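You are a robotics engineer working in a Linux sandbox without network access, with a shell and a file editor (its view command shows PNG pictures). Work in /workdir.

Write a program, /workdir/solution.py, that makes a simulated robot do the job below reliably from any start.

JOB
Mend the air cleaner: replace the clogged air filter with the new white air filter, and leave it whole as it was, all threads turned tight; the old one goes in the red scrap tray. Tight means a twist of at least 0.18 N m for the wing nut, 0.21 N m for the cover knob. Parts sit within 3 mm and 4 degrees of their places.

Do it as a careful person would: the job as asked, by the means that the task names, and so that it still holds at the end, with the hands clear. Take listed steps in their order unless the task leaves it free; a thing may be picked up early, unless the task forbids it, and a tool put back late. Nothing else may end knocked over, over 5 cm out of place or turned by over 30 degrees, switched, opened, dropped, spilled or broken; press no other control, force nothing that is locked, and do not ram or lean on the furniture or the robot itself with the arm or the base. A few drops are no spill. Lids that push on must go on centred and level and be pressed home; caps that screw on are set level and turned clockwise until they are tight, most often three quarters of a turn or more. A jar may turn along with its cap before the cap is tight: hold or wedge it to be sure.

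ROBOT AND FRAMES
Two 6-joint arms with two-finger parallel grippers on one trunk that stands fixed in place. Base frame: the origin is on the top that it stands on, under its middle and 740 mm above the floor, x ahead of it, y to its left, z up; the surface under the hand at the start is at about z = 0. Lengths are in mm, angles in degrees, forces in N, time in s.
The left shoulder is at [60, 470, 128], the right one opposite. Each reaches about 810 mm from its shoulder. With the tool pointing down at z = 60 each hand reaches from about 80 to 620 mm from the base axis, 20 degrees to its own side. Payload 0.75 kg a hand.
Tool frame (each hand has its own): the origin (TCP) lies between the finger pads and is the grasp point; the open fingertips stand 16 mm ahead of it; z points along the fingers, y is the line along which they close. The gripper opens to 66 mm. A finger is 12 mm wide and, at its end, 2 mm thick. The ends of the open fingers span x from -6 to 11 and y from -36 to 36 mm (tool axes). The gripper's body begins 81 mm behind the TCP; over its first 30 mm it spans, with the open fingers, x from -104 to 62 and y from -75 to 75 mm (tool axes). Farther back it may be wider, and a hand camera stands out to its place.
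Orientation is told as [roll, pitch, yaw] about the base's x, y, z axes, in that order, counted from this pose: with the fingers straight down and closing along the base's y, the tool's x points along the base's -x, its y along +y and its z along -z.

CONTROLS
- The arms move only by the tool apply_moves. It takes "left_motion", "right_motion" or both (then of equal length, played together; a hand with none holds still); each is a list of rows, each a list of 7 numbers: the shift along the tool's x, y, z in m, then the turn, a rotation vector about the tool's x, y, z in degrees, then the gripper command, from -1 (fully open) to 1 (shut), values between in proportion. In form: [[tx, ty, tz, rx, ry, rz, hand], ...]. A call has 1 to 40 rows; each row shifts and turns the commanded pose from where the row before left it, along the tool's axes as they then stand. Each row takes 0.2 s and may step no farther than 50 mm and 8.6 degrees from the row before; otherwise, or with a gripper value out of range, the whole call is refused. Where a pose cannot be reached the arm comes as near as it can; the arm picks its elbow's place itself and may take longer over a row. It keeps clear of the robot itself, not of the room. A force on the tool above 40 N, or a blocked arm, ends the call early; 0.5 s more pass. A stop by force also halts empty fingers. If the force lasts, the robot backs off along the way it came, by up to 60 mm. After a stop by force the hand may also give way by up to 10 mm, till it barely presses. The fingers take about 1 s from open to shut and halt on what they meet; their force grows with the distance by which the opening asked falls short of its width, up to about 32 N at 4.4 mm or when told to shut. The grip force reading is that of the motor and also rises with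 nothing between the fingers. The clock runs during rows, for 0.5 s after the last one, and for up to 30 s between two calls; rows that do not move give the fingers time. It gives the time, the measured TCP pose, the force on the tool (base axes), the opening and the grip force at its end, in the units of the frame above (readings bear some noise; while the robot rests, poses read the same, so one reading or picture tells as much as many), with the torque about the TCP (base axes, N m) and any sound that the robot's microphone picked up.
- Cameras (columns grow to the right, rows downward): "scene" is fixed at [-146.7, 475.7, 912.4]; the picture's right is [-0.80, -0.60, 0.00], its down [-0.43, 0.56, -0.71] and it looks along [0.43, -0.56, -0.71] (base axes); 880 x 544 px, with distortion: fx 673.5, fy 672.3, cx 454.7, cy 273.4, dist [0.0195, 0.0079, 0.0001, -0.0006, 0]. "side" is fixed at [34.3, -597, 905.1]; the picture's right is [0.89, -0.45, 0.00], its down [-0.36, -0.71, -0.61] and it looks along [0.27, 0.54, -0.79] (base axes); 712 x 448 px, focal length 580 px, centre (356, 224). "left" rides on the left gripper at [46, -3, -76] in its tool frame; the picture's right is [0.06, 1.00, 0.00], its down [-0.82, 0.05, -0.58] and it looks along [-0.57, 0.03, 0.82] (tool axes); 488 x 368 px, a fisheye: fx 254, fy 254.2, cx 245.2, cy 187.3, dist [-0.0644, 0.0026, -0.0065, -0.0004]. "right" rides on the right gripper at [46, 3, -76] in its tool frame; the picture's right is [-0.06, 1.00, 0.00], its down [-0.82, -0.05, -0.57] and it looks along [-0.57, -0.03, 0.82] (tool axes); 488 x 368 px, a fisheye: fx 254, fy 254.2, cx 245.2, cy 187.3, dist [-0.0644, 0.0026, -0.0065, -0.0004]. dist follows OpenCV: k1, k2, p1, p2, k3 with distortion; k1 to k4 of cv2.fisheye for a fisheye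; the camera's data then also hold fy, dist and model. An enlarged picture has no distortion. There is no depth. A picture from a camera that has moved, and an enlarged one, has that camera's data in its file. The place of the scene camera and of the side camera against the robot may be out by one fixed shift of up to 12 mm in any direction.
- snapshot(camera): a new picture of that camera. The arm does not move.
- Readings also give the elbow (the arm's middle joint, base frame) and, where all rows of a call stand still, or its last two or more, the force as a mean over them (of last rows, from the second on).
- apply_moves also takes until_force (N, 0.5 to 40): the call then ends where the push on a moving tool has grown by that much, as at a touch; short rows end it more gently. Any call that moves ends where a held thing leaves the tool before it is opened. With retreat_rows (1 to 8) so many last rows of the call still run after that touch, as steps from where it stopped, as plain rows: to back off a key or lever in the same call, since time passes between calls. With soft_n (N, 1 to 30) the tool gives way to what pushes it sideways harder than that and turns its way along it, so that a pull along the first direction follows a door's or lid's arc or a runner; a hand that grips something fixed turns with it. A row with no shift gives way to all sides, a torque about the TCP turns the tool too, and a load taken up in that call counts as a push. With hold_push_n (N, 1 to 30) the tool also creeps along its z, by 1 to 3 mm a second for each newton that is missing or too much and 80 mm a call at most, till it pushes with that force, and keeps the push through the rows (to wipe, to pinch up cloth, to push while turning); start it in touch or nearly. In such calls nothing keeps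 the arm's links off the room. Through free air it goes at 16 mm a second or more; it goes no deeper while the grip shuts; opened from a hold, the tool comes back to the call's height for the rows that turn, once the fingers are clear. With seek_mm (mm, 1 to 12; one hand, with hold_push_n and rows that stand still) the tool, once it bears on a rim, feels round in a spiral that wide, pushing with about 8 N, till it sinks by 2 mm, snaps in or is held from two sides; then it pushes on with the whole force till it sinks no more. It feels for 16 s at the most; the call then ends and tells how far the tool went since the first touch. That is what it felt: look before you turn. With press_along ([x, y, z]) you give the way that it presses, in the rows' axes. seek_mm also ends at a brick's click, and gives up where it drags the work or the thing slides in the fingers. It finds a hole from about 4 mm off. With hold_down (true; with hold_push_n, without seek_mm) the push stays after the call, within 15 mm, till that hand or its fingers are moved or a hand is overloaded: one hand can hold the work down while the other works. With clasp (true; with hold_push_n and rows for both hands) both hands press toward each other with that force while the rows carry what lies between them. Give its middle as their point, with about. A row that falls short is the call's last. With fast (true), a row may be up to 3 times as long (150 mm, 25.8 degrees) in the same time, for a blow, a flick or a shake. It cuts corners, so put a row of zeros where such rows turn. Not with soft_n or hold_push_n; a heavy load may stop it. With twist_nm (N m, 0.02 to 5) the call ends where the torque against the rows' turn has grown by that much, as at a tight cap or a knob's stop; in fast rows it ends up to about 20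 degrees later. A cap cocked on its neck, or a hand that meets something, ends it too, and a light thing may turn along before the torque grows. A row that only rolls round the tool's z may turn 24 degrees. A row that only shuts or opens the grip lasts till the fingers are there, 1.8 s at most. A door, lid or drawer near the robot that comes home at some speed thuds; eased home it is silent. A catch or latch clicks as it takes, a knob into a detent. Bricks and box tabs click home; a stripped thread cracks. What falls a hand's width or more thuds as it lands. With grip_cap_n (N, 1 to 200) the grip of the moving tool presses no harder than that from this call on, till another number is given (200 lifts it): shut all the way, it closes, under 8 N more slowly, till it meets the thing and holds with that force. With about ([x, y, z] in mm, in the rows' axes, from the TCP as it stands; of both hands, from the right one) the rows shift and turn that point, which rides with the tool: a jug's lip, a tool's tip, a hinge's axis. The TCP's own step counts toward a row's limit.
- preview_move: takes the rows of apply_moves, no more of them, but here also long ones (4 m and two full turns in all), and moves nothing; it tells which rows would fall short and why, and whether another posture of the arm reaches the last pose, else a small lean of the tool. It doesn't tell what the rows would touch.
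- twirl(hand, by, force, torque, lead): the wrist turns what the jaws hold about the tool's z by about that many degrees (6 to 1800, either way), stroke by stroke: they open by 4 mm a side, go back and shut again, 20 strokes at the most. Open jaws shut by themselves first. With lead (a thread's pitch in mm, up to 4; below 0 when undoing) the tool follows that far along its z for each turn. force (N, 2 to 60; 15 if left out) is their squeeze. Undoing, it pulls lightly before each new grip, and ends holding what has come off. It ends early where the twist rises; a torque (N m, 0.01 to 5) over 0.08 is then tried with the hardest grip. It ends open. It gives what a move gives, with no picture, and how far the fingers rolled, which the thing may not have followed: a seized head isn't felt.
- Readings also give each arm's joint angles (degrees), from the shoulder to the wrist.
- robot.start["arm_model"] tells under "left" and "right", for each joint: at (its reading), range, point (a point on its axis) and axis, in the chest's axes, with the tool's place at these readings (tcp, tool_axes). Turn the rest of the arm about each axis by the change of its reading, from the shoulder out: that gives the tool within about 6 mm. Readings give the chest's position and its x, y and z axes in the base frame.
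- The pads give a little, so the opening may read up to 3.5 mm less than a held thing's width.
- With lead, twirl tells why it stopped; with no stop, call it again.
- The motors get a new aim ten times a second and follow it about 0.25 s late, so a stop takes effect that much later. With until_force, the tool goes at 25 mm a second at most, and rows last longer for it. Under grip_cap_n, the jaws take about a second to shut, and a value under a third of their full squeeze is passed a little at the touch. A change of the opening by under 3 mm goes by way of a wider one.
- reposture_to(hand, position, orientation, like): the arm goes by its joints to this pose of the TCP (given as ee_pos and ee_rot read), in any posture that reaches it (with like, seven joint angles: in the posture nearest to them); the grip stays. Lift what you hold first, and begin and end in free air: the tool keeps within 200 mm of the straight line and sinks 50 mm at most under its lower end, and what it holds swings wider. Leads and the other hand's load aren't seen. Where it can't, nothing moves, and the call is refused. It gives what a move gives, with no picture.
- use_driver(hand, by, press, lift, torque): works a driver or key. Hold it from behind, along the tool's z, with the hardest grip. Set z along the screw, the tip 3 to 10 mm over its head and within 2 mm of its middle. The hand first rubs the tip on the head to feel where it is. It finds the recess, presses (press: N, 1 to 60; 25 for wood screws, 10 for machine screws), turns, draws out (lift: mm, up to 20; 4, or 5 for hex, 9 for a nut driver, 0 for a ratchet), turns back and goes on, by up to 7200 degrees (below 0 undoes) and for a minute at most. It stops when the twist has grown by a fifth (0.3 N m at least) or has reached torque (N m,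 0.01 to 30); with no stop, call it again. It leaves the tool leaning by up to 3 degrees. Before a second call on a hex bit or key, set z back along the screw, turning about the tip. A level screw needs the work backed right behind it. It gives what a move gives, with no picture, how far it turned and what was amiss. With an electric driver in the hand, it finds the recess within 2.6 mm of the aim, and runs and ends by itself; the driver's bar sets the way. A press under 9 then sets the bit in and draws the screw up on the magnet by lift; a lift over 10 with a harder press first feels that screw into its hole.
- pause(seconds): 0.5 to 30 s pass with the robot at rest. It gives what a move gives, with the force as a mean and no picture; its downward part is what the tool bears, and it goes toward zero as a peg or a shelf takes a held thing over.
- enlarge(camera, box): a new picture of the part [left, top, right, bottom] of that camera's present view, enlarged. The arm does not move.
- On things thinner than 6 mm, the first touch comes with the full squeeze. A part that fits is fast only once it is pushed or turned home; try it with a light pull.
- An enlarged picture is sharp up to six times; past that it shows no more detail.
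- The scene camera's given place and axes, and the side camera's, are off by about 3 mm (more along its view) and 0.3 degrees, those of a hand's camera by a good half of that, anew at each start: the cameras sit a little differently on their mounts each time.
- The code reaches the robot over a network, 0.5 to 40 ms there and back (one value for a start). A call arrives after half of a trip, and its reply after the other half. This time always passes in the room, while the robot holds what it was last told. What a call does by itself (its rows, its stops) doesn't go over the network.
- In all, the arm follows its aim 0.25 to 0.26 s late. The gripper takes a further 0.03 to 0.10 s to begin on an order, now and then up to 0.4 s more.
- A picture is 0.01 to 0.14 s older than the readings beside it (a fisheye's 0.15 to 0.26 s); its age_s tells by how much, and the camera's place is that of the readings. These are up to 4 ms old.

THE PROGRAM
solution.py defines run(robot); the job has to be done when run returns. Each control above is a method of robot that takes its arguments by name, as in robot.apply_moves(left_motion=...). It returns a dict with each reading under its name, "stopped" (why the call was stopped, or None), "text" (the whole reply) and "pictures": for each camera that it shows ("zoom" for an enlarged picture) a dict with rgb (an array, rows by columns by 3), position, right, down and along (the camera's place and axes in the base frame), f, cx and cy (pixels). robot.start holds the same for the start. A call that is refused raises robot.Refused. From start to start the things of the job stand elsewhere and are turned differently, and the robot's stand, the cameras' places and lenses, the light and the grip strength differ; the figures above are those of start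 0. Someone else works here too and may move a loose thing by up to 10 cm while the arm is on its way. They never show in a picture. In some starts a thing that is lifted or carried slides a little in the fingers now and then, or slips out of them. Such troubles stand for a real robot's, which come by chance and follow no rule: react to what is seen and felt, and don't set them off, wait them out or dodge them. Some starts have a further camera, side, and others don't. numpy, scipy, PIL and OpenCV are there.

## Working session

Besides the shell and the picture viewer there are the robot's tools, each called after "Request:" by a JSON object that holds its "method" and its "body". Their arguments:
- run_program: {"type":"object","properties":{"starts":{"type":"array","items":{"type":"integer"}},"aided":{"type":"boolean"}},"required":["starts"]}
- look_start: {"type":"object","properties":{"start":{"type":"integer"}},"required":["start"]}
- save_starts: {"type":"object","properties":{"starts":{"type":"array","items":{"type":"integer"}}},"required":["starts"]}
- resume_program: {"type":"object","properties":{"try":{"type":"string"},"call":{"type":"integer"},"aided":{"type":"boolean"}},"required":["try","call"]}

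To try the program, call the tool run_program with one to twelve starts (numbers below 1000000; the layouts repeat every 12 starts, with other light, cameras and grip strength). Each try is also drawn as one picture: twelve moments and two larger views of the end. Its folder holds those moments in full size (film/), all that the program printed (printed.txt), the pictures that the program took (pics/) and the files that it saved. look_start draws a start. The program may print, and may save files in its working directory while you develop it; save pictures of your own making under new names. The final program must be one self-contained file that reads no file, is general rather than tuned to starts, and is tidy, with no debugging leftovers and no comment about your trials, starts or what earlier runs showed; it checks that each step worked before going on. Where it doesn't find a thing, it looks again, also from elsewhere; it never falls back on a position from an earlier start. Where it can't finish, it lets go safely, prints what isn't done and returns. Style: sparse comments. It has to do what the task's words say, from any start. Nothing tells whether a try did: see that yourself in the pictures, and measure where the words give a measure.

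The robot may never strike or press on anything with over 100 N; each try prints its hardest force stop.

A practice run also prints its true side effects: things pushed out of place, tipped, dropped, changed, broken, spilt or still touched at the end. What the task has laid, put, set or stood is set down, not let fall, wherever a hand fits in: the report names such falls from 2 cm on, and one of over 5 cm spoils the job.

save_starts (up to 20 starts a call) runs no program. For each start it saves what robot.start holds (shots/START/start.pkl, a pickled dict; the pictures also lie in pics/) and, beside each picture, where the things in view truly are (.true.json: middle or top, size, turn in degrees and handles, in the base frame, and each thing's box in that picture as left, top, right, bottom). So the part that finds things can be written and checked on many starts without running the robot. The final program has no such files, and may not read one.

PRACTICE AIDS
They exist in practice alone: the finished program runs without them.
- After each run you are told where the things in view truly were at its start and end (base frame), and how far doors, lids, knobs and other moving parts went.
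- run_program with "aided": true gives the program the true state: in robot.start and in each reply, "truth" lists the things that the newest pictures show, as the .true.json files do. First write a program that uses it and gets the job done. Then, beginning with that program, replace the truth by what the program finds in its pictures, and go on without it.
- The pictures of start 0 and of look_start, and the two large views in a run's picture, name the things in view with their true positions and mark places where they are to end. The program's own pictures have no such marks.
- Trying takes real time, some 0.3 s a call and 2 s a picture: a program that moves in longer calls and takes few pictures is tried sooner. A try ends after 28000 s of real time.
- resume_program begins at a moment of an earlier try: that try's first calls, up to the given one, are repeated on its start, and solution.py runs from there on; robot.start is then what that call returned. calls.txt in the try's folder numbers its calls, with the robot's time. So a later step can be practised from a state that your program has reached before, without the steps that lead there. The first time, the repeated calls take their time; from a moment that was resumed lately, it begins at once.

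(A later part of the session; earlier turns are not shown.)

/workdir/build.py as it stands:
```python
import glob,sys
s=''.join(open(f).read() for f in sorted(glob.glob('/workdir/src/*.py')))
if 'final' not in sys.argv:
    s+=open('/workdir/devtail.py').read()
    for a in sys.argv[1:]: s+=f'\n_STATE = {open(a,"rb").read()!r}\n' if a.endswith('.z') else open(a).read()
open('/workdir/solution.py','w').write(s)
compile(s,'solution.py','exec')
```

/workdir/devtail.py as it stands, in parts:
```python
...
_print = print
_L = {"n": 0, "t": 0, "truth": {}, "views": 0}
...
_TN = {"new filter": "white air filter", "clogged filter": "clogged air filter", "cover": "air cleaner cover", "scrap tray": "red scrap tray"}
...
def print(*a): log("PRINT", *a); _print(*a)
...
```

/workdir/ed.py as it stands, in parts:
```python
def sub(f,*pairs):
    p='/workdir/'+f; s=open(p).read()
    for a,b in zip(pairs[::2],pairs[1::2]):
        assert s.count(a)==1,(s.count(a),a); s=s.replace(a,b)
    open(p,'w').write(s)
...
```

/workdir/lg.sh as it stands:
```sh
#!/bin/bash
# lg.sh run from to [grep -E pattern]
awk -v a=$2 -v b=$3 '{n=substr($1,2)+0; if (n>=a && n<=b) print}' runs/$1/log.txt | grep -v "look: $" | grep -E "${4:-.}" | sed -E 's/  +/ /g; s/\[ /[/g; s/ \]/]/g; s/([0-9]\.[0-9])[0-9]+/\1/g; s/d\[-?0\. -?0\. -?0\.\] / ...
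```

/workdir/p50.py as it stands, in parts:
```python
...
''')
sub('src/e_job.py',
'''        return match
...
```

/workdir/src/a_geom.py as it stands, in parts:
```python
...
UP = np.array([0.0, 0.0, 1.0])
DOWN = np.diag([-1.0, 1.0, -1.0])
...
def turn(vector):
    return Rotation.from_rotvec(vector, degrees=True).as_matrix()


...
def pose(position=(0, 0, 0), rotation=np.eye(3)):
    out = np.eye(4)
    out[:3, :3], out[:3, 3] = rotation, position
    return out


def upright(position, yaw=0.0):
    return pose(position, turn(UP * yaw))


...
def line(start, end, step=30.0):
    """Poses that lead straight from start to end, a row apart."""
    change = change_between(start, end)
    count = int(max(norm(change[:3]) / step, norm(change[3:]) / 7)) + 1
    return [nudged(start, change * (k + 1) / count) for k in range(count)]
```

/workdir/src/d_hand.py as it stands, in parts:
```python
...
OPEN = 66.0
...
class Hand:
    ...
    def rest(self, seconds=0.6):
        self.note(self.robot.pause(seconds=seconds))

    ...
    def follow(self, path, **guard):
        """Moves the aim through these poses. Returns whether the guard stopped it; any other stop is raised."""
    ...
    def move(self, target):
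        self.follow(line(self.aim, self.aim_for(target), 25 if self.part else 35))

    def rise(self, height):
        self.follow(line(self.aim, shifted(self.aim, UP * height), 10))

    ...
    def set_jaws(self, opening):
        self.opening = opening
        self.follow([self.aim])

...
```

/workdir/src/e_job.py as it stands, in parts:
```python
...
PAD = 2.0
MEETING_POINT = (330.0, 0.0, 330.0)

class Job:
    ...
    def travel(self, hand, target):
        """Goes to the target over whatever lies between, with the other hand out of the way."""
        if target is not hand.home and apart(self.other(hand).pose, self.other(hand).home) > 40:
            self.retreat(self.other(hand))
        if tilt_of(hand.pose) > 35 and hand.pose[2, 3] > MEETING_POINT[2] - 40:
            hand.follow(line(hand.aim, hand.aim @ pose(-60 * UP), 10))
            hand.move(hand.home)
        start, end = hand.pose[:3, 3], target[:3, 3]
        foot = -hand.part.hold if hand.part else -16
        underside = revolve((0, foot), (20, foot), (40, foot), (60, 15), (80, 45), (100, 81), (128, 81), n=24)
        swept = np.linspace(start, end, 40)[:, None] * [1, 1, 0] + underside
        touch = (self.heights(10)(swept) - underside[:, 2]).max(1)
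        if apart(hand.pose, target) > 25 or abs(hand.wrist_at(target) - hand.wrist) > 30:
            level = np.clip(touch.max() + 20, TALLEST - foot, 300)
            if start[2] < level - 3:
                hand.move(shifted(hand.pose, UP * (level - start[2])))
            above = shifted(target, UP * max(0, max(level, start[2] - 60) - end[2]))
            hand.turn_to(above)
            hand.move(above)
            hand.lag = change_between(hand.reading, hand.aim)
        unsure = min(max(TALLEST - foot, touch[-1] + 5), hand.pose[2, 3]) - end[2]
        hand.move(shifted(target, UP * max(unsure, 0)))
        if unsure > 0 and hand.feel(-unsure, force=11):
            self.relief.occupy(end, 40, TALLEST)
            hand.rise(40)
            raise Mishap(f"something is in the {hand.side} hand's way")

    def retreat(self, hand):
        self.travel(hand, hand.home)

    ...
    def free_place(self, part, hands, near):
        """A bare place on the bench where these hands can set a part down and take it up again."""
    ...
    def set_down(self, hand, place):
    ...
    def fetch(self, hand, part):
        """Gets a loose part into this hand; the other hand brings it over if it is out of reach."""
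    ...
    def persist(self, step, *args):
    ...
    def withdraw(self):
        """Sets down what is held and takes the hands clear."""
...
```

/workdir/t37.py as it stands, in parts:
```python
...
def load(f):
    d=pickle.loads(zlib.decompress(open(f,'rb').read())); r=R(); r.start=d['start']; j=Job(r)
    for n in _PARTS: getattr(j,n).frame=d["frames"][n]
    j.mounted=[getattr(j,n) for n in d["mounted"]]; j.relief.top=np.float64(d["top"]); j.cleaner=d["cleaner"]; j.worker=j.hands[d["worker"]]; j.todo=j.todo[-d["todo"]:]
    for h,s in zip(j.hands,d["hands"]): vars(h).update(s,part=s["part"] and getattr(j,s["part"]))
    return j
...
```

```bash
cd /workdir && W=200 ./lg.sh 037_start158 697 738 | head -70
```

```text
[697 1048] spot: cover POSTURE2 [196.9 36.0 2.3] tilt [-0.5 -2.5] yaw 8.2 q88 (best of 7) TRUE [188.0,23.0] foot 0.0 yaw 109.0 tilt 180
[697 1048] > turn_over right cover
[698 1050] r 6 d[7.1 -2.8 33.4] r-6 p[146.7,31.5,114.3] q6 -8.0 F[1.7,11.3,0.5] T2 w25.8 
[699 1051] r 5 d[1.3 -0.0 1.7] p[145.4,31.5,116.5] q6 -7.9 F[1.9,8.6,2.0] T-1 w25.8 
[700 1053] r 5 d[0.9 -1.0 2.7] p[146.7,29.6,114.3] q6 -7.8 F[1.9,7.3,1.8] T1 w25.8 
[701 1054] r 5 d[-0.3 0. 1.2] p[147.1,29.3,112.3] q6 -8.2 F[1.3,8.2,0.4] T1 w25.8 
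[701 1054] approach: miss [-0.5 0.8 0.1 0.0 0.0 -0.0] lag [1.5 3.3 6.6 1.4 0.3 -0.1]
[702 1056] r 6 d[0.1 -2.1 24.7] {'until_force': np.float64(8.0)} p[148.9,31.8,97.6] q6 -8.5 F[-0.2,0.8,3.9] T-2 w25.8 
[703 1057] r 4 d[0.0 -0.8 10.0] {'until_force': np.float64(8.0)} p[148.5,32.1,87.7] q6 -8.7 F[1.0,1.8,3.5] T2 w25.8 
[703 1057] feel: False z 87.4
[704 1058] r 1 p[148.8,31.9,86.8] q6 -8.6 F[-0.3,-0.2,6.3] T-3 w1.5 
[704 1058] > retreat right
[705 1060] r 6 d[-8.6 9.0 -132.2] p[149.3,30.8,206.4] q6 -7.1 F[-1.7,-4.4,-5.3] T0 w1.5 
[706 1065] r 22 d[248.1 -406.2 -151.4] r83 p[287.8,-476.5,336.7] q6 -5.1 F[-4.2,-0.1,-5.4] T0 w1.5 
[707 1066] r 1 d[-1.3 -1.2 6.3] p[291.0,-478.9,332.6] q6 -4.4 F[2.3,-0.4,3.3] T3 w1.5 
[708 1070] r 19 d[-139.7 272.1 275.3] r-69 p[318.5,-8.2,326.9] q6 -105.6 F[-4.7,-4.5,-2.2] T-15 w1.5 
[709 1075] l 21 d[-70.8 -191.7 199.3] p[370.4,150.8,319.3] q6 -26.0 F[1.2,-0.1,3.6] T2 w65.7 
[710 1076] l 5 d[1.0 2.9 2.3] r-1 p[368.8,148.0,317.0] q6 -26.2 F[0.1,0.1,2.2] T-6 w65.7 
[710 1076] approach: miss [0.3 0.1 -0.4 0.1 -0.1 0.0] lag [-2.7 -0.4 -11.1 -0.7 0.3 -0.1]
[713 1080] l 7 d[32.6 -5.2 37.1] r1 p[339.4,112.1,311.6] q6 -2.4 F[6.3,-3.1,1.1] T-17 w65.7 
[714 1082] l 6 d[2.0 -6.9 -3.2] r1 p[337.8,112.2,319.0] q6 -2.1 F[5.4,-2.7,1.9] T-16 w65.7 
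[714 1082] approach: miss [-0.5 0.8 0.0 -0.1 -0.0 -0.0] lag [-5.3 1.0 -3.6 -1.2 -0.7 -0.0]
[717 1086] l 8 d[2.2 21.8 -1.0] p[334.3,113.7,304.7] q6 -41.7 F[0.6,0.3,4.2] T5 w65.7 
[718 1088] l 5 d[-1.9 7.4 0.5] r-1 p[336.3,112.3,297.4] q6 -41.6 F[1.4,-0.7,3.2] T-2 w65.7 
[718 1088] approach: miss [0.1 0.2 0.0 0.0 0.0 -0.0] lag [-3.0 0.0 -10.7 -0.8 0.3 -0.3]
[721 1092] l 5 d[0. 0. 23.6] {'until_force': 11} p[336.1,91.3,293.9] q6 -42.1 F[-4.7,3.4,-0.5] T-17 w65.7 
[722 1093] l 1 p[337.9,90.6,296.2] q6 -42.2 F[-0.8,3.3,-0.1] T-15 w50.5 
[723 1094] r 1 p[318.9,-6.7,329.6] q6 -106.2 F[-1.8,-1.7,0.4] T3 w26.2 
[723 1094] free_place: [310. -10. 0.]
[723 1094] > set_down left 
[723 1094] > retreat right
[724 1096] r 7 d[-0. 0. -60.] p[325.1,-64.6,328.4] q6 -105.9 F[5.9,4.8,-0.7] T-19 w26.2 
[725 1100] r 18 d[124.7 -209.3 -263.1] r69 p[290.4,-476.4,331.5] q6 -4.3 F[-3.9,-0.5,-5.7] T5 w26.2 
[726 1101] r 1 p[290.6,-476.9,331.5] q6 -4.3 F[-4.5,-0.1,-4.0] T4 w26.2 
[727 1103] l 7 d[-0. 0. -60.] p[333.7,143.9,286.1] q6 -41.3 F[5.6,-4.2,0.6] T17 w50.5 
[728 1106] l 14 d[19.8 148.6 -246.8] r2 p[298.2,469.6,329.5] q6 -0.1 F[-4.3,0.8,-5.7] T-1 w50.5 
[729 1107] l 2 r43 p[298.3,470.3,329.7] q6 -43.4 F[-1.7,-0.2,-3.5] T-3 w50.5 
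[730 1112] l 20 d[-433.1 -132.4 94.4] r61 p[314.0,-14.5,292.3] q6 -42.2 F[-2.2,4.9,-2.3] T7 w50.5 
[731 1113] l 5 d[16.1 -14.9 99.6] p[310.3,-11.6,189.7] q6 -42.1 F[-5.7,11.4,-5.6] T-3 w50.5 
[732 1115] l 12 d[1.7 -0.2 51.4] {'until_force': np.float64(18.0)} p[310.8,-13.2,162.8] q6 -42.1 F[6.9,-14.0,3.2] T-2 w50.5 STOP4 the force on the tool changed by as much as was asked
[733 1116] l 6 d[0.8 -0.1 24.5] {'until_force': np.float64(18.0)} p[310.3,-12.7,135.6] q6 -42.1 F[9.6,-16.1,1.6] T-3 w50.5 
[733 1116] feel: False z 135.6 foot 42.0 [309.9 -9.8] TRUE [312.0,-5.0] foot 42.0 yaw 143.0 tilt 2
[735 1118] look: in hand [2.9 -0.0 93.9] tilt [-0.2 -0.8] yaw 179.5 q90 TRUE [312.0,-5.0] foot 42.0 yaw 143.0 tilt 2
[736 1119] l 5 d[1.2 -1.8 25.2] r1 p[307.7,-9.5,109.0] q6 -43.1 F[8.3,-16.3,1.2] T0 w50.5 
[737 1121] l 6 d[-2.7 2.2 -6.8] p[310.2,-12.4,118.7] q6 -43.2 F[7.5,-13.7,1.9] T-3 w50.5 
[737 1121] approach: miss [-1. -0.4 -2.8 -0.0 0.1 0.2] lag [-5.3 -3.1 1.8 -2.5 -0.5 -0.2]
[738 1124] l 12 d[1.7 -0.3 49.9] {'until_force': np.float64(9.6)} p[309.2,-12.1,93.4] q6 -43.0 F[-4.8,8.7,-3.0] T-2 w50.5 STOP11 the force on the tool changed by as much as was asked
```

```bash
cd /workdir && python3 - <<'E'
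from ed import *
sub('src/e_job.py','MEETING_POINT = (330.0, 0.0, 330.0)','MEETING_POINT = (300.0, 0.0, 380.0)','MEETING_POINT[2] - 40','MEETING_POINT[2] - 60')
E
cat > x15.py <<'E'
def lay(j, h, part, spot, z=110, lean=90):
    j.fetch(h, part); j.retreat(h); side = np.sign(h.shoulder[1])
    R = turn((-lean * side, 0, 0)) @ DOWN @ turn(90 * side * UP)
    h.move(pose((*spot, 330), R)); h.move(pose((*spot, z), R))
    h.part = None; h.set_jaws(OPEN); h.rest(3); h.follow(line(h.aim, h.aim @ pose(-30 * UP), 10)); h.rise(220); j.retreat(h)
    j.robot.snapshot(camera="scene"); t = _L["truth"][_TN.get(part.name, part.name)]; _print("LAID", part.name, t["centre"], t["tilt"], _L["n"])
    j.fallen = h, part; part.frame = upright((*spot, 100))
def experiment(robot):
    j = Job(robot); h = j.worker
    for part, z, lean in ((j.cover, 88, 65), (j.old, 75, 65), (j.cover, 110, 90)):
        try:
            lay(j, h, part, (220, -20), z, lean)
            if part is j.old: j.persist(j.scrap, part)
            else:
                j.persist(j.fetch, h, part)
                j.set_down(h, j.free_place(part, [h], j.cleaner[:3, 3]))
            j.retreat(h); j.robot.snapshot(camera="scene"); t = _L["truth"][_TN.get(part.name, part.name)]; _print("DONE", part.name, t["centre"], t["tilt"], _L["n"], _L["truth"]["leaflet"]["centre"])
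        except (Failure, Mishap) as f:
            _print("FAILED", part.name, f); j.fallen = None; j.withdraw()
    j.withdraw()
E
sed -i 's/(220, -20)/(230, 30)/' x15.py
python3 build.py runs/031_start158/states/0401.z x15.py
```

```text
(no output)
```

Request:
{"method": "resume_program", "body": {"try": "031_start158", "call": 401, "aided": true}}

```text
start 158: the program ran to its end; ended at 1266 s after 428 calls; force stops 0; side effects: none; picture: runs/038_start158/film.png
truly, at the start (base frame, mm): white air filter middle [200.0, -84.0, 25.0], turned 0.0 degrees; air cleaner cover middle [10.0, -130.0, 116.0], turned -90.0 degrees; cover knob middle [10.0, -130.0, 170.0], turned -90.0 degrees; red scrap tray top [30.0, 250.0, 4.0], turned -90.0 degrees; leaflet middle [380.0, 286.0, 133.0], turned -80.0 degrees; beige paver middle [270.0, -380.0, 12.0], turned -82.0 degrees
truly, at the end (base frame, mm): white air filter middle [202.0, -113.0, 25.0], turned 0.0 degrees; filter plate middle [321.0, -120.0, 7.0], turned 123.0 degrees; air cleaner cover middle [324.0, -239.0, 44.0], turned 99.0 degrees; wing nut middle [191.0, -196.0, 9.0], turned 106.0 degrees; cover knob middle [135.0, -245.0, 11.0], turned -73.0 degrees; clogged air filter middle [32.0, 246.0, 29.0], turned 104.0 degrees; red scrap tray top [30.0, 250.0, 4.0], turned -90.0 degrees; leaflet middle [380.0, 286.0, 133.0], turned -80.0 degrees; beige paver middle [270.0, -380.0, 12.0], turned -82.0 degrees
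LAID cover [196.0, 60.0, 40.0] 90 427
DONE cover [321.0, -242.0, 44.0] 0 513 [380.0, 286.0, 133.0]
LAID clogged filter [189.0, 23.0, 27.0] 90 570
DONE clogged filter [32.0, 246.0, 29.0] 0 710 [380.0, 286.0, 133.0]
LAID cover [193.0, -2.0, 44.0] 180 737
DONE cover [324.0, -239.0, 44.0] 0 827 [380.0, 286.0, 133.0]
calls 829 t 1265.7 cpu 19
```

```bash
cd /workdir && python3 - <<'E'
import pickle,glob
last=None
for f in sorted(glob.glob('runs/038_start158/fits/*.pkl')):
    d=pickle.load(open(f,'rb')); t=d['truth'].get('white air filter')
    c=t and (t['centre'],t['yaw'])
    if c!=last: print(f,c); last=c
E
W=200 ./lg.sh 038_start158 412 432 | head -40;  ./lg.sh 038_start158 400 900 "search|spot|PRINT|turn_over|find|free_pl" | head -70
```

```text
runs/038_start158/fits/0408.pkl ([200.0, -84.0, 25.0], 0.0)
runs/038_start158/fits/0742.pkl ([202.0, -113.0, 25.0], 0.0)
[412 573] r 6 d[-1.2 -1.1 20.0] {'until_force': np.float64(8.0)} p[319.8,-240.6,90.3] q6 -10.3 F[-0.1,0.0,3.4] T5 w66.1 
[413 574] r 2 d[-0.0 -0.0 1.5] {'until_force': np.float64(8.0)} p[320.2,-240.5,89.0] q6 -10.4 F[0.7,-0.2,3.5] T2 w66.1 
[413 574] feel: False z 88.7
[414 576] r 1 p[321.1,-241.6,88.5] q6 -10.4 F[-1.0,-2.1,3.7] T1 w50.9 
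[415 577] r 3 d[-0.7 1.5 -19.9] p[317.1,-244.8,96.7] q6 -10.1 F[1.2,0.0,-4.7] T-4 w50.9 
[415 577] > retreat right
[416 578] r 4 d[2.3 4.9 -83.0] p[315.1,-246.7,180.1] q6 -8.6 F[0.6,0.4,-4.3] T-4 w50.9 
[417 581] r 11 d[131.7 -183.9 -144.4] r44 p[289.1,-477.5,323.9] q6 -4.3 F[1.0,0.0,-5.3] T2 w50.9 
[418 581] r 1 d[0.9 -0.1 -6.2] p[289.5,-478.0,330.4] q6 -4.5 F[-0.3,0.3,-4.1] T1 w50.9 
[419 586] r 21 d[-170.3 353.1 229.3] r-79 p[218.0,17.6,326.9] q6 -53.6 F[-3.1,-4.9,-2.9] T11 w50.9 
[420 589] r 10 d[217.4 -15.3 105.0] p[218.7,22.9,93.5] q6 -132.0 F[0.4,1.1,2.4] T-3 w50.9 
[421 590] r 1 p[218.7,22.8,93.0] q6 -132.0 F[0.4,1.1,1.7] T-3 w66.1 
[423 594] r 3 d[0. 0. -30.] p[221.7,-3.0,96.1] q6 -130.4 F[1.7,5.8,-4.4] T-15 w66.1 
[424 599] r 23 d[-197.7 13.9 -95.4] p[222.4,-5.3,312.1] q6 -59.0 F[0.9,0.6,-4.0] T-13 w66.1 
[424 599] > retreat right
[425 603] r 16 d[169.3 -309.6 -247.7] r79 p[285.6,-478.9,334.3] q6 -5.1 F[-4.4,0.0,-5.7] T0 w66.1 
[426 604] r 1 d[-3.3 1.1 3.8] p[289.0,-479.4,330.8] q6 -4.5 F[-3.6,-0.1,-6.2] T5 w66.1 
[427 604] > locate right cover
[427 604] > sight right cover
[428 605] r 3 r-47 p[289.2,-478.7,330.9] q6 -51.4 F[-0.9,0.4,-0.6] T-2 w66.1 
[429 609] r 15 d[-455.5 115.3 86.6] r-73 p[221.9,25.6,265.8] q6 -50.6 F[0.7,0.5,-0.7] T3 w66.1 
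[430 610] r 4 d[11.1 5.6 120.9] p[218.8,21.3,146.2] q6 -51.6 F[1.9,7.2,1.5] T1 w66.1 
[432 611] spot: cover POSTURE1 [210.4 36.5 1.7] tilt [0.2 -2.7] yaw -81.4 q100 (best of 7) TRUE [196.0,60.0] foot -8.0 yaw -172.0 tilt 90
[432 611] > fetch right cover
[432 611] > pick_up right cover
[432 611] > sight right cover
[408 567] spot: cover [333.7 -226.6 -1.2] tilt [-3.1 -4.8] yaw -45.8 q96 TRUE [320.0,-248.0] foot 0.0 yaw -136.0 tilt 0
[432 611] spot: cover POSTURE1 [210.4 36.5 1.7] tilt [0.2 -2.7] yaw -81.4 q100 (best of 7) TRUE [196.0,60.0] foot -8.0 yaw -172.0 tilt 90
[437 616] spot: cover POSTURE1 [210.6 37.8 3.5] tilt [0.5 -2.0] yaw -81.4 q96 (best of 7) TRUE [196.0,60.0] foot -8.0 yaw -172.0 tilt 90
[437 616] > turn_over right cover
[465 669] free_place: [160. 40. 0.]
[489 712] spot: cover [171.0 60.9 3.6] tilt [-0.4 -2.6] yaw -2.5 q89 (best of 2) TRUE [163.0,48.0] foot 0.0 yaw 10.0 tilt 0
[497 723] free_place: [330. -230. 0.]
[519 760] spot: clogged filter [27.8 241.0 3.1] tilt [0.0 1.2] yaw -107.6 q97 TRUE [32.0,247.0] foot 4.0 yaw 122.0 tilt 0
[527 772] free_place: [150. 30. 0.]
[550 809] spot: clogged filter [161.4 45.9 4.6] tilt [-0.6 -2.9] yaw -2.8 q97 (best of 3) TRUE [153.0,35.0] foot 0.0 yaw 169.0 tilt 0
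[576 859] spot: clogged filter POSTURE1 [198.0 36.2 2.8] tilt [-2.7 -3.6] yaw 93.8 q80 (best of 9) TRUE [189.0,23.0] foot -11.0 yaw -176.0 tilt 90
[582 865] spot: clogged filter POSTURE1 [198.8 33.1 3.6] tilt [-2.6 -1.8] yaw 93.6 q75 (best of 9) TRUE [189.0,23.0] foot -11.0 yaw -176.0 tilt 90
[593 880] spot: clogged filter POSTURE1 [187.4 23.8 13.3] tilt [0.1 4.0] yaw 91.1 q45 (best of 9) TRUE [189.0,23.0] foot -11.0 yaw -176.0 tilt 90
[596 883] spot: clogged filter POSTURE1 [187.2 13.7 -5.5] tilt [1.3 0.1] yaw 1.9 q79 (best of 9) TRUE [189.0,23.0] foot -11.0 yaw -176.0 tilt 90
[602 891] spot: clogged filter POSTURE1 [186.7 15.8 -1.0] tilt [0.9 1.5] yaw 92.0 q89 (best of 9) TRUE [189.0,23.0] foot -11.0 yaw -176.0 tilt 90
[602 891] > turn_over left clogged filter
[631 942] free_place: [240. 50. 0.]
[660 993] spot: clogged filter [231.0 31.2 -0.6] tilt [-0.3 1.7] yaw 1.3 q98 (best of 5) TRUE [232.0,37.0] foot 0.0 yaw 78.0 tilt 0
[676 1020] spot: scrap tray [27.1 241.0 1.0] tilt [-0.2 1.0] yaw -1.9 q100 TRUE [30.0,250.0] foot 0.0 yaw -90.0 tilt 0
[700 1060] spot: scrap tray [24.0 243.3 0.5] tilt [-0.1 1.4] yaw -1.9 q100 TRUE [30.0,250.0] foot 0.0 yaw -90.0 tilt 0
[708 1075] spot: clogged filter [27.5 240.0 3.0] tilt [0.2 1.2] yaw 30.1 q96 TRUE [32.0,246.0] foot 4.0 yaw 104.0 tilt 0
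[717 1086] spot: cover [335.0 -220.1 -0.7] tilt [-3. -4.9] yaw -28.2 q95 TRUE [321.0,-242.0] foot 0.0 yaw -14.0 tilt 0
[742 1133] spot: cover POSTURE2 [202.6 12. 0.3] tilt [-0.9 -2.9] yaw 0.7 q88 (best of 7) TRUE [193.0,-2.0] foot 0.0 yaw -15.0 tilt 180
[747 1138] spot: cover POSTURE2 [201.3 10.4 2.0] tilt [-0.6 -2.4] yaw 2.6 q85 (best of 7) TRUE [193.0,-2.0] foot 0.0 yaw -15.0 tilt 180
[750 1140] spot: cover POSTURE2 [201.0 11.0 2.0] tilt [-0.4 -2.6] yaw 1.1 q86 (best of 7) TRUE [193.0,-2.0] foot 0.0 yaw -15.0 tilt 180
[750 1140] > turn_over right cover
[777 1186] free_place: [310. -10. 0.]
[804 1233] spot: cover [323.0 14.2 2.7] tilt [-0.8 -4.2] yaw -1.8 q88 (best of 2) TRUE [312.0,-3.0] foot 0.0 yaw -97.0 tilt 0
[810 1241] free_place: [330. -230. 0.]
```

```bash
cd /workdir && awk 'length>120' src/*.py; rm -rf src_039; cp -r src src_039; python3 build.py
```

```text
(no output)
```

Request:
{"method": "run_program", "body": {"starts": [168,169,170,171,172,173,174,175,176,177,178,179]}}

```text
start 168: the program ran to its end; ended at 1425 s after 963 calls; force stops 0; side effects: none; picture: runs/039_start168/film.png
truly, at the start (base frame, mm): white air filter middle [373.0, -188.0, 25.0], turned 41.0 degrees; air cleaner cover middle [260.0, -280.0, 116.0], turned -90.0 degrees; cover knob middle [260.0, -280.0, 170.0], turned -90.0 degrees; red scrap tray top [280.0, 100.0, 4.0], turned -90.0 degrees
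truly, at the end (base frame, mm): white air filter middle [260.0, -280.0, 97.0], turned 80.0 degrees; air cleaner cover middle [260.0, -281.0, 116.0], turned -84.0 degrees; cover knob middle [260.0, -280.0, 170.0], turned 46.0 degrees; clogged air filter middle [283.0, 67.0, 29.0], turned -129.0 degrees; red scrap tray top [280.0, 100.0, 4.0], turned -90.0 degrees; beige paver middle [520.0, -530.0, 12.0], turned -82.0 degrees
new filter: 1.2 mm off its seat
filter plate: 1.1 mm off its seat
wing nut: 0.6 mm off its seat, tight at 0.35 N m
cover: 0.9 mm off its seat
cover knob: 1.2 mm off its seat, tight at 0.41 N m
calls 963 t 1425.4 cpu 31

start 169: the program ran to its end; ended at 1319 s after 904 calls; force stops 0; side effects: none; picture: runs/039_start169/film.png
truly, at the start (base frame, mm): white air filter middle [145.0, 151.0, 25.0], turned 64.0 degrees; air cleaner cover middle [160.0, -80.0, 116.0], turned -90.0 degrees; cover knob middle [160.0, -80.0, 170.0], turned -90.0 degrees; red scrap tray top [180.0, 300.0, 4.0], turned -90.0 degrees; leaflet middle [396.0, 327.0, 133.0], turned -99.0 degrees; beige paver middle [420.0, -330.0, 12.0], turned -82.0 degrees; red scrap tray middle [180.0, 300.0, 18.0], turned -90.0 degrees
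truly, at the end (base frame, mm): white air filter middle [160.0, -81.0, 97.0], turned -93.0 degrees; air cleaner cover middle [160.0, -81.0, 116.0], turned -101.0 degrees; cover knob middle [160.0, -80.0, 170.0], turned 1.0 degrees; clogged air filter middle [172.0, 292.0, 29.0], turned 99.0 degrees; red scrap tray top [180.0, 300.0, 4.0], turned -90.0 degrees; leaflet middle [396.0, 327.0, 133.0], turned -99.0 degrees; beige paver middle [420.0, -330.0, 12.0], turned -82.0 degrees; red scrap tray middle [180.0, 300.0, 18.0], turned -90.0 degrees
new filter: 0.8 mm off its seat
filter plate: 0.8 mm off its seat
wing nut: 0.6 mm off its seat, tight at 0.35 N m
cover: 0.8 mm off its seat
cover knob: 0.9 mm off its seat, tight at 0.41 N m
calls 904 t 1318.9 cpu 31

start 170: the program ran to its end; ended at 1349 s after 912 calls; force stops 0; side effects: none; picture: runs/039_start170/film.png
truly, at the start (base frame, mm): white air filter middle [200.0, -84.0, 25.0], turned 0.0 degrees; air cleaner cover middle [10.0, -130.0, 116.0], turned -90.0 degrees; cover knob middle [10.0, -130.0, 170.0], turned -90.0 degrees; red scrap tray top [30.0, 250.0, 4.0], turned -90.0 degrees; leaflet middle [380.0, 286.0, 133.0], turned -80.0 degrees; beige paver middle [270.0, -380.0, 12.0], turned -82.0 degrees
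truly, at the end (base frame, mm): white air filter middle [10.0, -130.0, 97.0], turned -46.0 degrees; air cleaner cover middle [10.0, -130.0, 116.0], turned -93.0 degrees; cover knob middle [10.0, -130.0, 170.0], turned 58.0 degrees; clogged air filter middle [29.0, 246.0, 29.0], turned 135.0 degrees; red scrap tray top [30.0, 250.0, 4.0], turned -90.0 degrees; leaflet middle [380.0, 286.0, 133.0], turned -80.0 degrees; beige paver middle [270.0, -380.0, 12.0], turned -82.0 degrees
new filter: 0.9 mm off its seat
filter plate: 0.9 mm off its seat
wing nut: 0.6 mm off its seat, tight at 0.40 N m
cover: 0.8 mm off its seat
cover knob: 0.9 mm off its seat, tight at 0.43 N m
calls 912 t 1349.1 cpu 35

start 171: the program ran to its end; ended at 1311 s after 894 calls; force stops 0; side effects: none; picture: runs/039_start171/film.png
truly, at the start (base frame, mm): white air filter middle [309.0, 57.0, 25.0], turned 31.0 degrees; air cleaner cover middle [160.0, 20.0, 116.0], turned -90.0 degrees; cover knob middle [160.0, 20.0, 170.0], turned -90.0 degrees; red scrap tray top [231.0, 233.0, 4.0], turned -127.0 degrees; red scrap tray middle [231.0, 233.0, 18.0], turned -127.0 degrees; leaflet middle [537.0, 439.0, 133.0], turned -79.0 degrees; beige paver middle [420.0, -230.0, 12.0], turned -82.0 degrees
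truly, at the end (base frame, mm): white air filter middle [160.0, 20.0, 97.0], turned 144.0 degrees; air cleaner cover middle [160.0, 19.0, 116.0], turned 116.0 degrees; cover knob middle [160.0, 20.0, 170.0], turned 62.0 degrees; clogged air filter middle [230.0, 229.0, 29.0], turned -70.0 degrees; red scrap tray top [231.0, 233.0, 4.0], turned -127.0 degrees; leaflet middle [537.0, 439.0, 133.0], turned -79.0 degrees; red scrap tray middle [231.0, 233.0, 18.0], turned -127.0 degrees; beige paver middle [420.0, -230.0, 12.0], turned -82.0 degrees
new filter: 1.0 mm off its seat
filter plate: 0.8 mm off its seat
wing nut: 1.0 mm off its seat, tight at 0.33 N m
cover: 0.4 mm off its seat
cover knob: 1.0 mm off its seat, tight at 0.41 N m
calls 894 t 1311.1 cpu 34

start 172: the program ran to its end; ended at 1215 s after 879 calls; force stops 0; side effects: none; picture: runs/039_start172/film.png
truly, at the start (base frame, mm): white air filter middle [378.0, -284.0, 25.0], turned -173.0 degrees; air cleaner cover middle [260.0, -280.0, 116.0], turned -90.0 degrees; cover knob middle [260.0, -280.0, 170.0], turned -90.0 degrees; red scrap tray top [280.0, 100.0, 4.0], turned -90.0 degrees; beige paver middle [520.0, -530.0, 12.0], turned -82.0 degrees
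truly, at the end (base frame, mm): white air filter middle [260.0, -280.0, 97.0], turned -62.0 degrees; air cleaner cover middle [260.0, -280.0, 116.0], turned -72.0 degrees; cover knob middle [260.0, -280.0, 170.0], turned 59.0 degrees; clogged air filter middle [286.0, 101.0, 29.0], turned -160.0 degrees; red scrap tray top [280.0, 100.0, 4.0], turned -90.0 degrees; beige paver middle [520.0, -530.0, 12.0], turned -82.0 degrees
new filter: 0.7 mm off its seat
filter plate: 0.5 mm off its seat
wing nut: 0.0 mm off its seat, tight at 0.41 N m
cover: 0.5 mm off its seat
cover knob: 0.9 mm off its seat, tight at 0.45 N m
calls 879 t 1214.7 cpu 26

start 173: the program ran to its end; ended at 1240 s after 860 calls; force stops 0; side effects: none; picture: runs/039_start173/film.png
truly, at the start (base frame, mm): white air filter middle [140.0, -186.0, 25.0], turned -53.0 degrees; air cleaner cover middle [10.0, -180.0, 116.0], turned -90.0 degrees; cover knob middle [10.0, -180.0, 170.0], turned -90.0 degrees; red scrap tray top [30.0, 200.0, 4.0], turned -90.0 degrees; leaflet middle [361.0, 276.0, 133.0], turned -71.0 degrees; beige paver middle [270.0, -430.0, 12.0], turned -82.0 degrees
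truly, at the end (base frame, mm): white air filter middle [10.0, -180.0, 97.0], turned 43.0 degrees; air cleaner cover middle [11.0, -181.0, 116.0], turned -89.0 degrees; cover knob middle [10.0, -180.0, 170.0], turned 1.0 degrees; clogged air filter middle [26.0, 200.0, 29.0], turned -123.0 degrees; red scrap tray top [30.0, 200.0, 4.0], turned -90.0 degrees; beige paver middle [270.0, -430.0, 12.0], turned -82.0 degrees; leaflet middle [361.0, 276.0, 133.0], turned -71.0 degrees
new filter: 1.1 mm off its seat
filter plate: 1.0 mm off its seat
wing nut: 0.2 mm off its seat, tight at 0.33 N m
cover: 1.2 mm off its seat
cover knob: 1.0 mm off its seat, tight at 0.40 N m
calls 860 t 1240.3 cpu 28

start 174: the program ran to its end; ended at 1333 s after 912 calls; force stops 0; side effects: none; picture: runs/039_start174/film.png
truly, at the start (base frame, mm): white air filter middle [365.0, 59.0, 25.0], turned -73.0 degrees; air cleaner cover middle [260.0, 20.0, 116.0], turned -90.0 degrees; cover knob middle [260.0, 20.0, 170.0], turned -90.0 degrees; red scrap tray top [280.0, 400.0, 4.0], turned -90.0 degrees; red scrap tray middle [280.0, 400.0, 18.0], turned -90.0 degrees; leaflet middle [535.0, 420.0, 133.0], turned -84.0 degrees
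truly, at the end (base frame, mm): white air filter middle [260.0, 20.0, 97.0], turned -41.0 degrees; air cleaner cover middle [259.0, 21.0, 116.0], turned -89.0 degrees; cover knob middle [260.0, 20.0, 170.0], turned 63.0 degrees; clogged air filter middle [280.0, 408.0, 29.0], turned -39.0 degrees; red scrap tray top [280.0, 400.0, 4.0], turned -90.0 degrees; red scrap tray middle [280.0, 400.0, 18.0], turned -90.0 degrees; leaflet middle [535.0, 420.0, 133.0], turned -84.0 degrees
new filter: 0.7 mm off its seat
filter plate: 0.9 mm off its seat
Trying again: the fingers missed the wing nut
Trying again: the fingers missed the wing nut
wing nut: 0.7 mm off its seat, tight at 0.37 N m
cover: 1.2 mm off its seat
cover knob: 1.0 mm off its seat, tight at 0.43 N m
calls 912 t 1332.8 cpu 51

start 175: the program ran to its end; ended at 1335 s after 911 calls; force stops 0; side effects: none; picture: runs/039_start175/film.png
truly, at the start (base frame, mm): white air filter middle [224.0, 143.0, 25.0], turned -121.0 degrees; air cleaner cover middle [260.0, 20.0, 116.0], turned -90.0 degrees; cover knob middle [260.0, 20.0, 170.0], turned -90.0 degrees; red scrap tray top [280.0, 400.0, 4.0], turned -90.0 degrees; red scrap tray middle [280.0, 400.0, 18.0], turned -90.0 degrees; beige paver middle [520.0, -230.0, 12.0], turned -82.0 degrees
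truly, at the end (base frame, mm): white air filter middle [260.0, 20.0, 97.0], turned -168.0 degrees; air cleaner cover middle [259.0, 20.0, 116.0], turned -95.0 degrees; cover knob middle [260.0, 20.0, 170.0], turned 60.0 degrees; clogged air filter middle [278.0, 400.0, 29.0], turned -58.0 degrees; red scrap tray top [280.0, 400.0, 4.0], turned -90.0 degrees; red scrap tray middle [280.0, 400.0, 18.0], turned -90.0 degrees; leaflet middle [652.0, 398.0, 133.0], turned -104.0 degrees
new filter: 1.4 mm off its seat
filter plate: 1.3 mm off its seat
wing nut: 0.4 mm off its seat, tight at 0.35 N m
cover: 1.4 mm off its seat
cover knob: 1.0 mm off its seat, tight at 0.38 N m
calls 911 t 1335.3 cpu 44

start 176: the program ran to its end; ended at 1317 s after 904 calls; force stops 0; side effects: none; picture: runs/039_start176/film.png
truly, at the start (base frame, mm): white air filter middle [106.0, -31.0, 25.0], turned -89.0 degrees; air cleaner cover middle [60.0, -180.0, 116.0], turned -90.0 degrees; cover knob middle [60.0, -180.0, 170.0], turned -90.0 degrees; red scrap tray top [80.0, 200.0, 4.0], turned -90.0 degrees; beige paver middle [320.0, -430.0, 12.0], turned -82.0 degrees; leaflet middle [325.0, 172.0, 133.0], turned -97.0 degrees
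truly, at the end (base frame, mm): white air filter middle [60.0, -180.0, 97.0], turned 44.0 degrees; air cleaner cover middle [60.0, -181.0, 116.0], turned -99.0 degrees; cover knob middle [60.0, -180.0, 170.0], turned -1.0 degrees; clogged air filter middle [95.0, 204.0, 29.0], turned 104.0 degrees; red scrap tray top [80.0, 200.0, 4.0], turned -90.0 degrees; beige paver middle [320.0, -430.0, 12.0], turned -82.0 degrees; leaflet middle [325.0, 172.0, 133.0], turned -97.0 degrees
new filter: 1.1 mm off its seat
filter plate: 1.1 mm off its seat
wing nut: 0.2 mm off its seat, tight at 0.35 N m
cover: 1.0 mm off its seat
cover knob: 0.8 mm off its seat, tight at 0.46 N m
calls 904 t 1316.8 cpu 31

start 177: the program ran to its end; ended at 1268 s after 889 calls; force stops 0; side effects: none; picture: runs/039_start177/film.png
truly, at the start (base frame, mm): white air filter middle [92.0, -21.0, 25.0], turned -82.0 degrees; air cleaner cover middle [110.0, -180.0, 116.0], turned -90.0 degrees; cover knob middle [110.0, -180.0, 170.0], turned -90.0 degrees; red scrap tray top [130.0, 200.0, 4.0], turned -90.0 degrees; leaflet middle [367.0, 328.0, 133.0], turned -75.0 degrees; beige paver middle [370.0, -430.0, 12.0], turned -82.0 degrees; red scrap tray middle [130.0, 200.0, 18.0], turned -90.0 degrees
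truly, at the end (base frame, mm): white air filter middle [111.0, -180.0, 97.0], turned 23.0 degrees; air cleaner cover middle [111.0, -181.0, 116.0], turned -89.0 degrees; cover knob middle [110.0, -180.0, 170.0], turned -16.0 degrees; clogged air filter middle [134.0, 198.0, 29.0], turned -162.0 degrees; red scrap tray top [130.0, 200.0, 4.0], turned -90.0 degrees; leaflet middle [367.0, 328.0, 133.0], turned -75.0 degrees; beige paver middle [370.0, -430.0, 12.0], turned -82.0 degrees
new filter: 0.8 mm off its seat
filter plate: 0.7 mm off its seat
wing nut: 0.5 mm off its seat, tight at 0.33 N m
cover: 1.0 mm off its seat
cover knob: 1.1 mm off its seat, tight at 0.43 N m
calls 889 t 1268.2 cpu 34

start 178: the program ran to its end; ended at 1383 s after 980 calls; force stops 0; side effects: none; picture: runs/039_start178/film.png
truly, at the start (base frame, mm): white air filter middle [298.0, 228.0, 25.0], turned -70.0 degrees; air cleaner cover middle [260.0, 20.0, 116.0], turned -90.0 degrees; cover knob middle [260.0, 20.0, 170.0], turned -90.0 degrees; red scrap tray top [280.0, 400.0, 4.0], turned -90.0 degrees; red scrap tray middle [280.0, 400.0, 18.0], turned -90.0 degrees; leaflet middle [582.0, 396.0, 133.0], turned -103.0 degrees; beige paver middle [520.0, -230.0, 12.0], turned -82.0 degrees
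truly, at the end (base frame, mm): white air filter middle [260.0, 20.0, 97.0], turned 89.0 degrees; air cleaner cover middle [261.0, 19.0, 116.0], turned -89.0 degrees; cover knob middle [260.0, 20.0, 170.0], turned 62.0 degrees; clogged air filter middle [279.0, 400.0, 29.0], turned -37.0 degrees; red scrap tray top [280.0, 400.0, 4.0], turned -90.0 degrees; red scrap tray middle [280.0, 400.0, 18.0], turned -90.0 degrees; leaflet middle [582.0, 396.0, 133.0], turned -103.0 degrees
new filter: 1.3 mm off its seat
filter plate: 1.2 mm off its seat
wing nut: 2.0 mm off its seat, tight at 0.38 N m
cover: 1.3 mm off its seat
cover knob: 0.9 mm off its seat, tight at 0.39 N m
calls 980 t 1382.7 cpu 44

start 179: the program ran to its end; ended at 1376 s after 963 calls; force stops 0; side effects: none; picture: runs/039_start179/film.png
truly, at the start (base frame, mm): white air filter middle [367.0, 60.0, 25.0], turned 100.0 degrees; air cleaner cover middle [260.0, -80.0, 116.0], turned -90.0 degrees; cover knob middle [260.0, -80.0, 170.0], turned -90.0 degrees; red scrap tray top [280.0, 300.0, 4.0], turned -90.0 degrees; red scrap tray middle [280.0, 300.0, 18.0], turned -90.0 degrees
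truly, at the end (base frame, mm): white air filter middle [260.0, -80.0, 97.0], turned 180.0 degrees; air cleaner cover middle [261.0, -80.0, 116.0], turned -92.0 degrees; cover knob middle [260.0, -80.0, 170.0], turned 46.0 degrees; clogged air filter middle [285.0, 306.0, 29.0], turned -112.0 degrees; red scrap tray top [280.0, 300.0, 4.0], turned -90.0 degrees; red scrap tray middle [280.0, 300.0, 18.0], turned -90.0 degrees; beige paver middle [520.0, -330.0, 12.0], turned -82.0 degrees
new filter: 1.1 mm off its seat
filter plate: 0.9 mm off its seat
wing nut: 0.7 mm off its seat, tight at 0.40 N m
cover: 1.0 mm off its seat
cover knob: 1.0 mm off its seat, tight at 0.40 N m
calls 963 t 1375.8 cpu 28
```

```bash
cd /workdir && ./lg.sh 039_start174 0 2000 "PRINT" ; n=$(grep -m1 "Trying again" runs/039_start174/log.txt | sed -E 's/^\[([0-9]+).*/\1/'); W=190 ./lg.sh 039_start174 $((n-16)) $((n+40)) | head -110
```

```text
[425 619] PRINT new filter: 0.7 mm off its seat
[466 674] PRINT filter plate: 0.9 mm off its seat
[493 711] PRINT Trying again: the fingers missed the wing nut
[675 977] PRINT Trying again: the fingers missed the wing nut
[706 1018] PRINT wing nut: 0.7 mm off its seat,tight at 0.3 N m
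[765 1100] PRINT cover: 1.2 mm off its seat
[892 1304] PRINT cover knob: 1.0 mm off its seat,tight at 0.4 N m
[477 689] l 1 r18 p[107.9,161.0,182.5] q6 15.6 F[1.0,-3.7,-0.4] T-2 w65.9 
[478 690] l 3 d[-66.6 53.7 37.8] r-11 p[184.6,125.0,153.9] q6 15.3 F[-1.5,4.9,0.1] T-1 w65.9 
[479 691] l 1 d[-2.8 -3.1 17.5] p[185.6,118.0,140.6] q6 15.5 F[0.9,-1.2,1.7] T-5 w65.9 
[480 695] l 16 d[2.2 -0.2 71.7] {'until_force': np.float64(11.0)} p[186.7,115.3,68.7] q6 15.5 F[0.1,0.2,2.9] T3 w65.9 
[480 695] feel: False z 66.3
[482 696] spot: wing nut [196.6 136.0 1.3] tilt [-0.3 -0.0] yaw 126.9 q92 
[483 698] l 5 d[3.3 0.2 20.8] r2 p[186.8,119.7,46.1] q6 13.8 F[0.6,-1.0,2.9] T1 w45.9 
[484 699] l 5 d[4.9 -1.6 2.2] p[183.5,121.6,45.0] q6 14.6 F[0.1,-0.7,2.8] T-1 w45.9 
[485 701] l 5 d[1.0 0.1 0.9] p[182.3,122.7,43.9] q6 14.8 F[0.2,-1.5,3.1] T-2 w45.9 
[486 702] l 5 d[-0. 0.4 0.1] p[182.0,123.1,43.4] q6 14.8 F[0.4,0.9,2.3] T3 w45.9 
[486 702] approach: miss [0.8 -0.0 0.2 -0.2 -0.0 -0.0] lag [-4.7 5.9 -4.7 0.6 0.7 -0.0]
[487 704] l 5 d[0.3 -0.1 18.6] {'until_force': np.float64(8.0)} p[183.6,118.0,30.4] q6 14.9 F[0.0,0.9,8.5] T6 w45.9 
[488 705] l 3 d[0.1 -0.0 5.6] {'until_force': np.float64(8.0)} p[183.5,116.6,29.4] q6 15.3 F[-0.1,1.5,2.2] T5 w45.9 STOP3 the force on the tool changed by as much as was asked
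[489 706] l 2 d[0.0 -0.0 4.6] {'until_force': np.float64(8.0)} p[183.9,115.9,29.3] q6 15.3 F[-1.4,3.9,5.2] T2 w45.9 
[490 707] l 2 d[0.0 -0.0 4.5] {'until_force': np.float64(8.0)} p[184.8,113.5,28.6] q6 15.6 F[1.8,-0.9,1.0] T3 w45.9 STOP2 the force on the tool changed by as much as was asked
[490 707] feel: True z 26.2
[491 708] l 1 p[184.8,113.6,28.7] q6 15.6 F[1.5,-1.1,0.5] T2 w2.8 
[492 710] l 1 p[184.7,113.8,28.7] q6 15.6 F[0.8,-1.0,-0.6] T4 w46.3 
[493 711] l 4 d[-0.6 0.3 -29.9] p[183.4,119.6,51.0] q6 15.5 F[0.2,-0.9,-4.3] T-3 w46.3 
[493 711] PRINT Trying again: the fingers missed the wing nut
[493 711] > install wing nut
[493 711] > fetch left wing nut
[493 711] > pick_up left wing nut
[493 711] > sight left wing nut
[494 712] l 1 d[-0.6 0.6 -16.9] p[182.9,119.9,67.4] q6 15.3 F[-0.3,-0.4,-4.1] T-3 w65.9 
[496 713] spot: wing nut [188.3 141.7 1.9] tilt [-0.4 0.3] yaw 127.5 q95 (best of 5) 
[497 715] l 2 r24 p[182.8,119.3,70.1] q6 -8.4 F[-0.1,-0.5,-3.5] T4 w46.1 
[498 717] l 7 d[22.2 -9.5 20.6] r1 p[173.6,128.8,55.2] q6 -17.1 F[0.9,-1.0,3.3] T1 w46.1 
[499 718] l 5 d[12.3 -0.7 8.6] p[172.4,136.1,41.4] q6 -19.5 F[0.9,-1.0,3.2] T-9 w46.1 
[500 720] l 5 d[0.8 -0.3 -1.2] p[172.1,137.9,42.1] q6 -18.8 F[1.2,-0.1,4.3] T3 w46.1 
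[500 720] approach: miss [-0.4 -0.2 0.5 0.1 0.0 0.1] lag [-7.3 15.8 -16.0 3.2 1.8 -0.3]
[501 721] l 5 d[-0.4 0.5 18.3] {'until_force': np.float64(8.0)} p[172.9,133.0,23.8] q6 -19.1 F[-0.5,4.2,5.7] T-1 w46.1 
[501 721] feel: False z 21.4
[502 723] l 1 p[175.4,132.8,24.0] q6 -20.3 F[-0.5,3.9,2.9] T-1 w13.2 
[503 724] l 3 d[-6.4 0.1 -18.9] p[170.6,137.6,35.4] q6 -18.0 F[0.3,-0.1,-5.4] T9 w13.2 
[503 724] free_place: [120. 170. 0.]
[503 724] > set_down left 
[504 725] l 4 d[-18.5 -1.5 -76.4] p[167.7,145.8,112.0] q6 -14.8 F[1.1,-1.1,-4.8] T2 w13.2 
[505 726] l 3 r-48 p[167.0,145.5,113.7] q6 33.1 F[0.6,-1.9,-2.7] T-3 w13.2 
[506 728] l 3 d[64.2 -22.2 -13.4] r12 p[100.8,165.5,114.7] q6 59.4 F[-0.3,-6.7,-0.6] T1 w13.2 
[507 728] l 1 d[-5.6 0.6 1.9] p[104.9,165.1,115.5] q6 59.3 F[0.0,-0.7,-0.7] T9 w13.2 
[508 731] l 11 d[15.7 -0.8 44.9] {'until_force': np.float64(11.0)} p[106.9,159.2,72.7] q6 64.5 F[-0.2,-1.0,2.8] T11 w13.2 
[509 732] l 2 d[1.6 -0.0 4.6] {'until_force': np.float64(11.0)} p[106.9,158.6,67.4] q6 65.4 F[-0.8,-0.1,3.7] T9 w13.2 
[509 732] feel: False z 65.0 foot 45.4 [121.5 166.7] 
[511 733] look: in hand [3.0 -1.0 19.5] tilt [-17.8 6.6] yaw -20.9 q100 
[512 735] l 5 d[7.2 -3.0 16.7] r-4 p[107.2,156.7,50.0] q6 72.7 F[-0.9,-0.4,3.4] T12 w13.2 
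[513 736] l 5 d[7.5 -0.3 3.8] p[101.8,160.8,43.1] q6 74.6 F[0.1,-0.2,3.4] T11 w13.2 
[513 736] approach: miss [0.7 -0.2 0.8 0.1 0.2 0.0] lag [-6.8 15.6 -12.8 3.3 1.9 -0.4]
[514 738] l 12 d[15.6 -1.2 47.4] {'until_force': np.float64(5.0)} p[102.1,157.4,24.5] q6 78.3 F[0.1,-2.7,0.0] T-12 w13.2 STOP7 the force on the tool changed by as much as was asked
[515 739] l 8 d[9.8 -0.7 29.8] {'until_force': np.float64(5.0)} p[102.4,156.8,24.5] q6 78.6 F[1.4,-1.2,1.2] T-4 w13.2 STOP3 the force on the tool changed by as much as was asked
[515 739] feel: True z 22.1 foot 2.6 [120. 166.1] 
[516 740] l 1 p[104.3,160.2,24.7] q6 77.8 F[-0.4,3.8,1.6] T3 w46.2 
[517 742] l 5 d[-13.1 1.0 -39.7] p[101.8,163.2,61.0] q6 70.9 F[0.7,-1.0,-4.8] T-4 w46.2 
[517 742] > pick_up left wing nut
[517 742] > sight left wing nut
[518 743] l 2 d[-10.5 2.8 -37.9] p[99.2,167.4,100.7] q6 66.4 F[-0.5,-0.4,-3.7] T-6 w65.9 
[519 745] l 7 r159 p[98.2,167.1,101.6] q6 -92.8 F[-0.1,-1.4,-1.7] T-2 w65.9 
[520 746] l 3 d[3.7 6.7 1.0] r1 p[100.2,159.1,105.6] q6 -115.0 F[-0.5,4.9,-2.3] T-3 w65.9 
[521 747] l 1 d[4. 2.3 -0.0] p[102.1,155.8,105.9] q6 -115.6 F[-0.2,5.0,-0.7] T-2 w65.9 
[522 749] l 9 d[0.4 1.1 37.7] {'until_force': np.float64(11.0)} p[103.2,149.6,71.2] q6 -115.6 F[0.1,-0.1,3.2] T-1 w65.9 
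[523 750] l 2 d[0.0 0.0 3.0] {'until_force': np.float64(11.0)} p[103.2,149.9,68.2] q6 -115.6 F[-0.8,-0.3,3.2] T3 w65.9 
[523 750] feel: False z 65.8
[525 751] spot: wing nut [127.8 167.0 1.8] tilt [-0.2 0.6] yaw 165.5 q90 
[526 753] l 5 d[7.1 -3.3 20.6] r-1 p[113.3,150.7,48.3] q6 -116.7 F[-0.1,-0.9,2.9] T-5 w46.1 
[527 754] l 5 d[-4.1 -4.7 4.3] p[110.5,155.9,43.2] q6 -116.4 F[0.0,0.0,2.4] T-1 w46.1 
[528 756] l 5 d[0.0 -0.5 -0.6] p[111.6,156.5,44.1] q6 -116.6 F[-0.1,-1.2,3.5] T1 w46.1 
[529 757] l 5 d[-0.5 0.0 -0.0] p[110.9,156.3,43.2] q6 -115.9 F[0.0,0.0,3.7] T4 w46.1 
[529 757] approach: miss [0.0 0.3 0.9 -0.0 0.1 0.0] lag [-6.4 18.8 -2.8 3.8 1.9 -0.1]
[530 759] l 5 d[0.2 0.6 17.9] {'until_force': np.float64(8.0)} p[111.1,154.2,26.4] q6 -115.7 F[0.1,-0.1,4.1] T4 w46.1 
[531 760] l 2 d[0.0 0.0 1.1] {'until_force': np.float64(8.0)} p[111.1,154.2,24.9] q6 -115.6 F[0.2,-0.2,3.2] T4 w46.1 
[531 760] feel: False z 22.5
[532 761] l 1 p[110.7,154.4,24.5] q6 -115.8 F[-0.4,3.2,4.0] T0 w13.7 
[533 762] l 3 d[-0.1 -0.5 -19.9] p[110.4,161.2,35.3] q6 -115.8 F[0.3,-0.4,-5.2] T1 w13.7 
[533 762] > put_on wing nut
```

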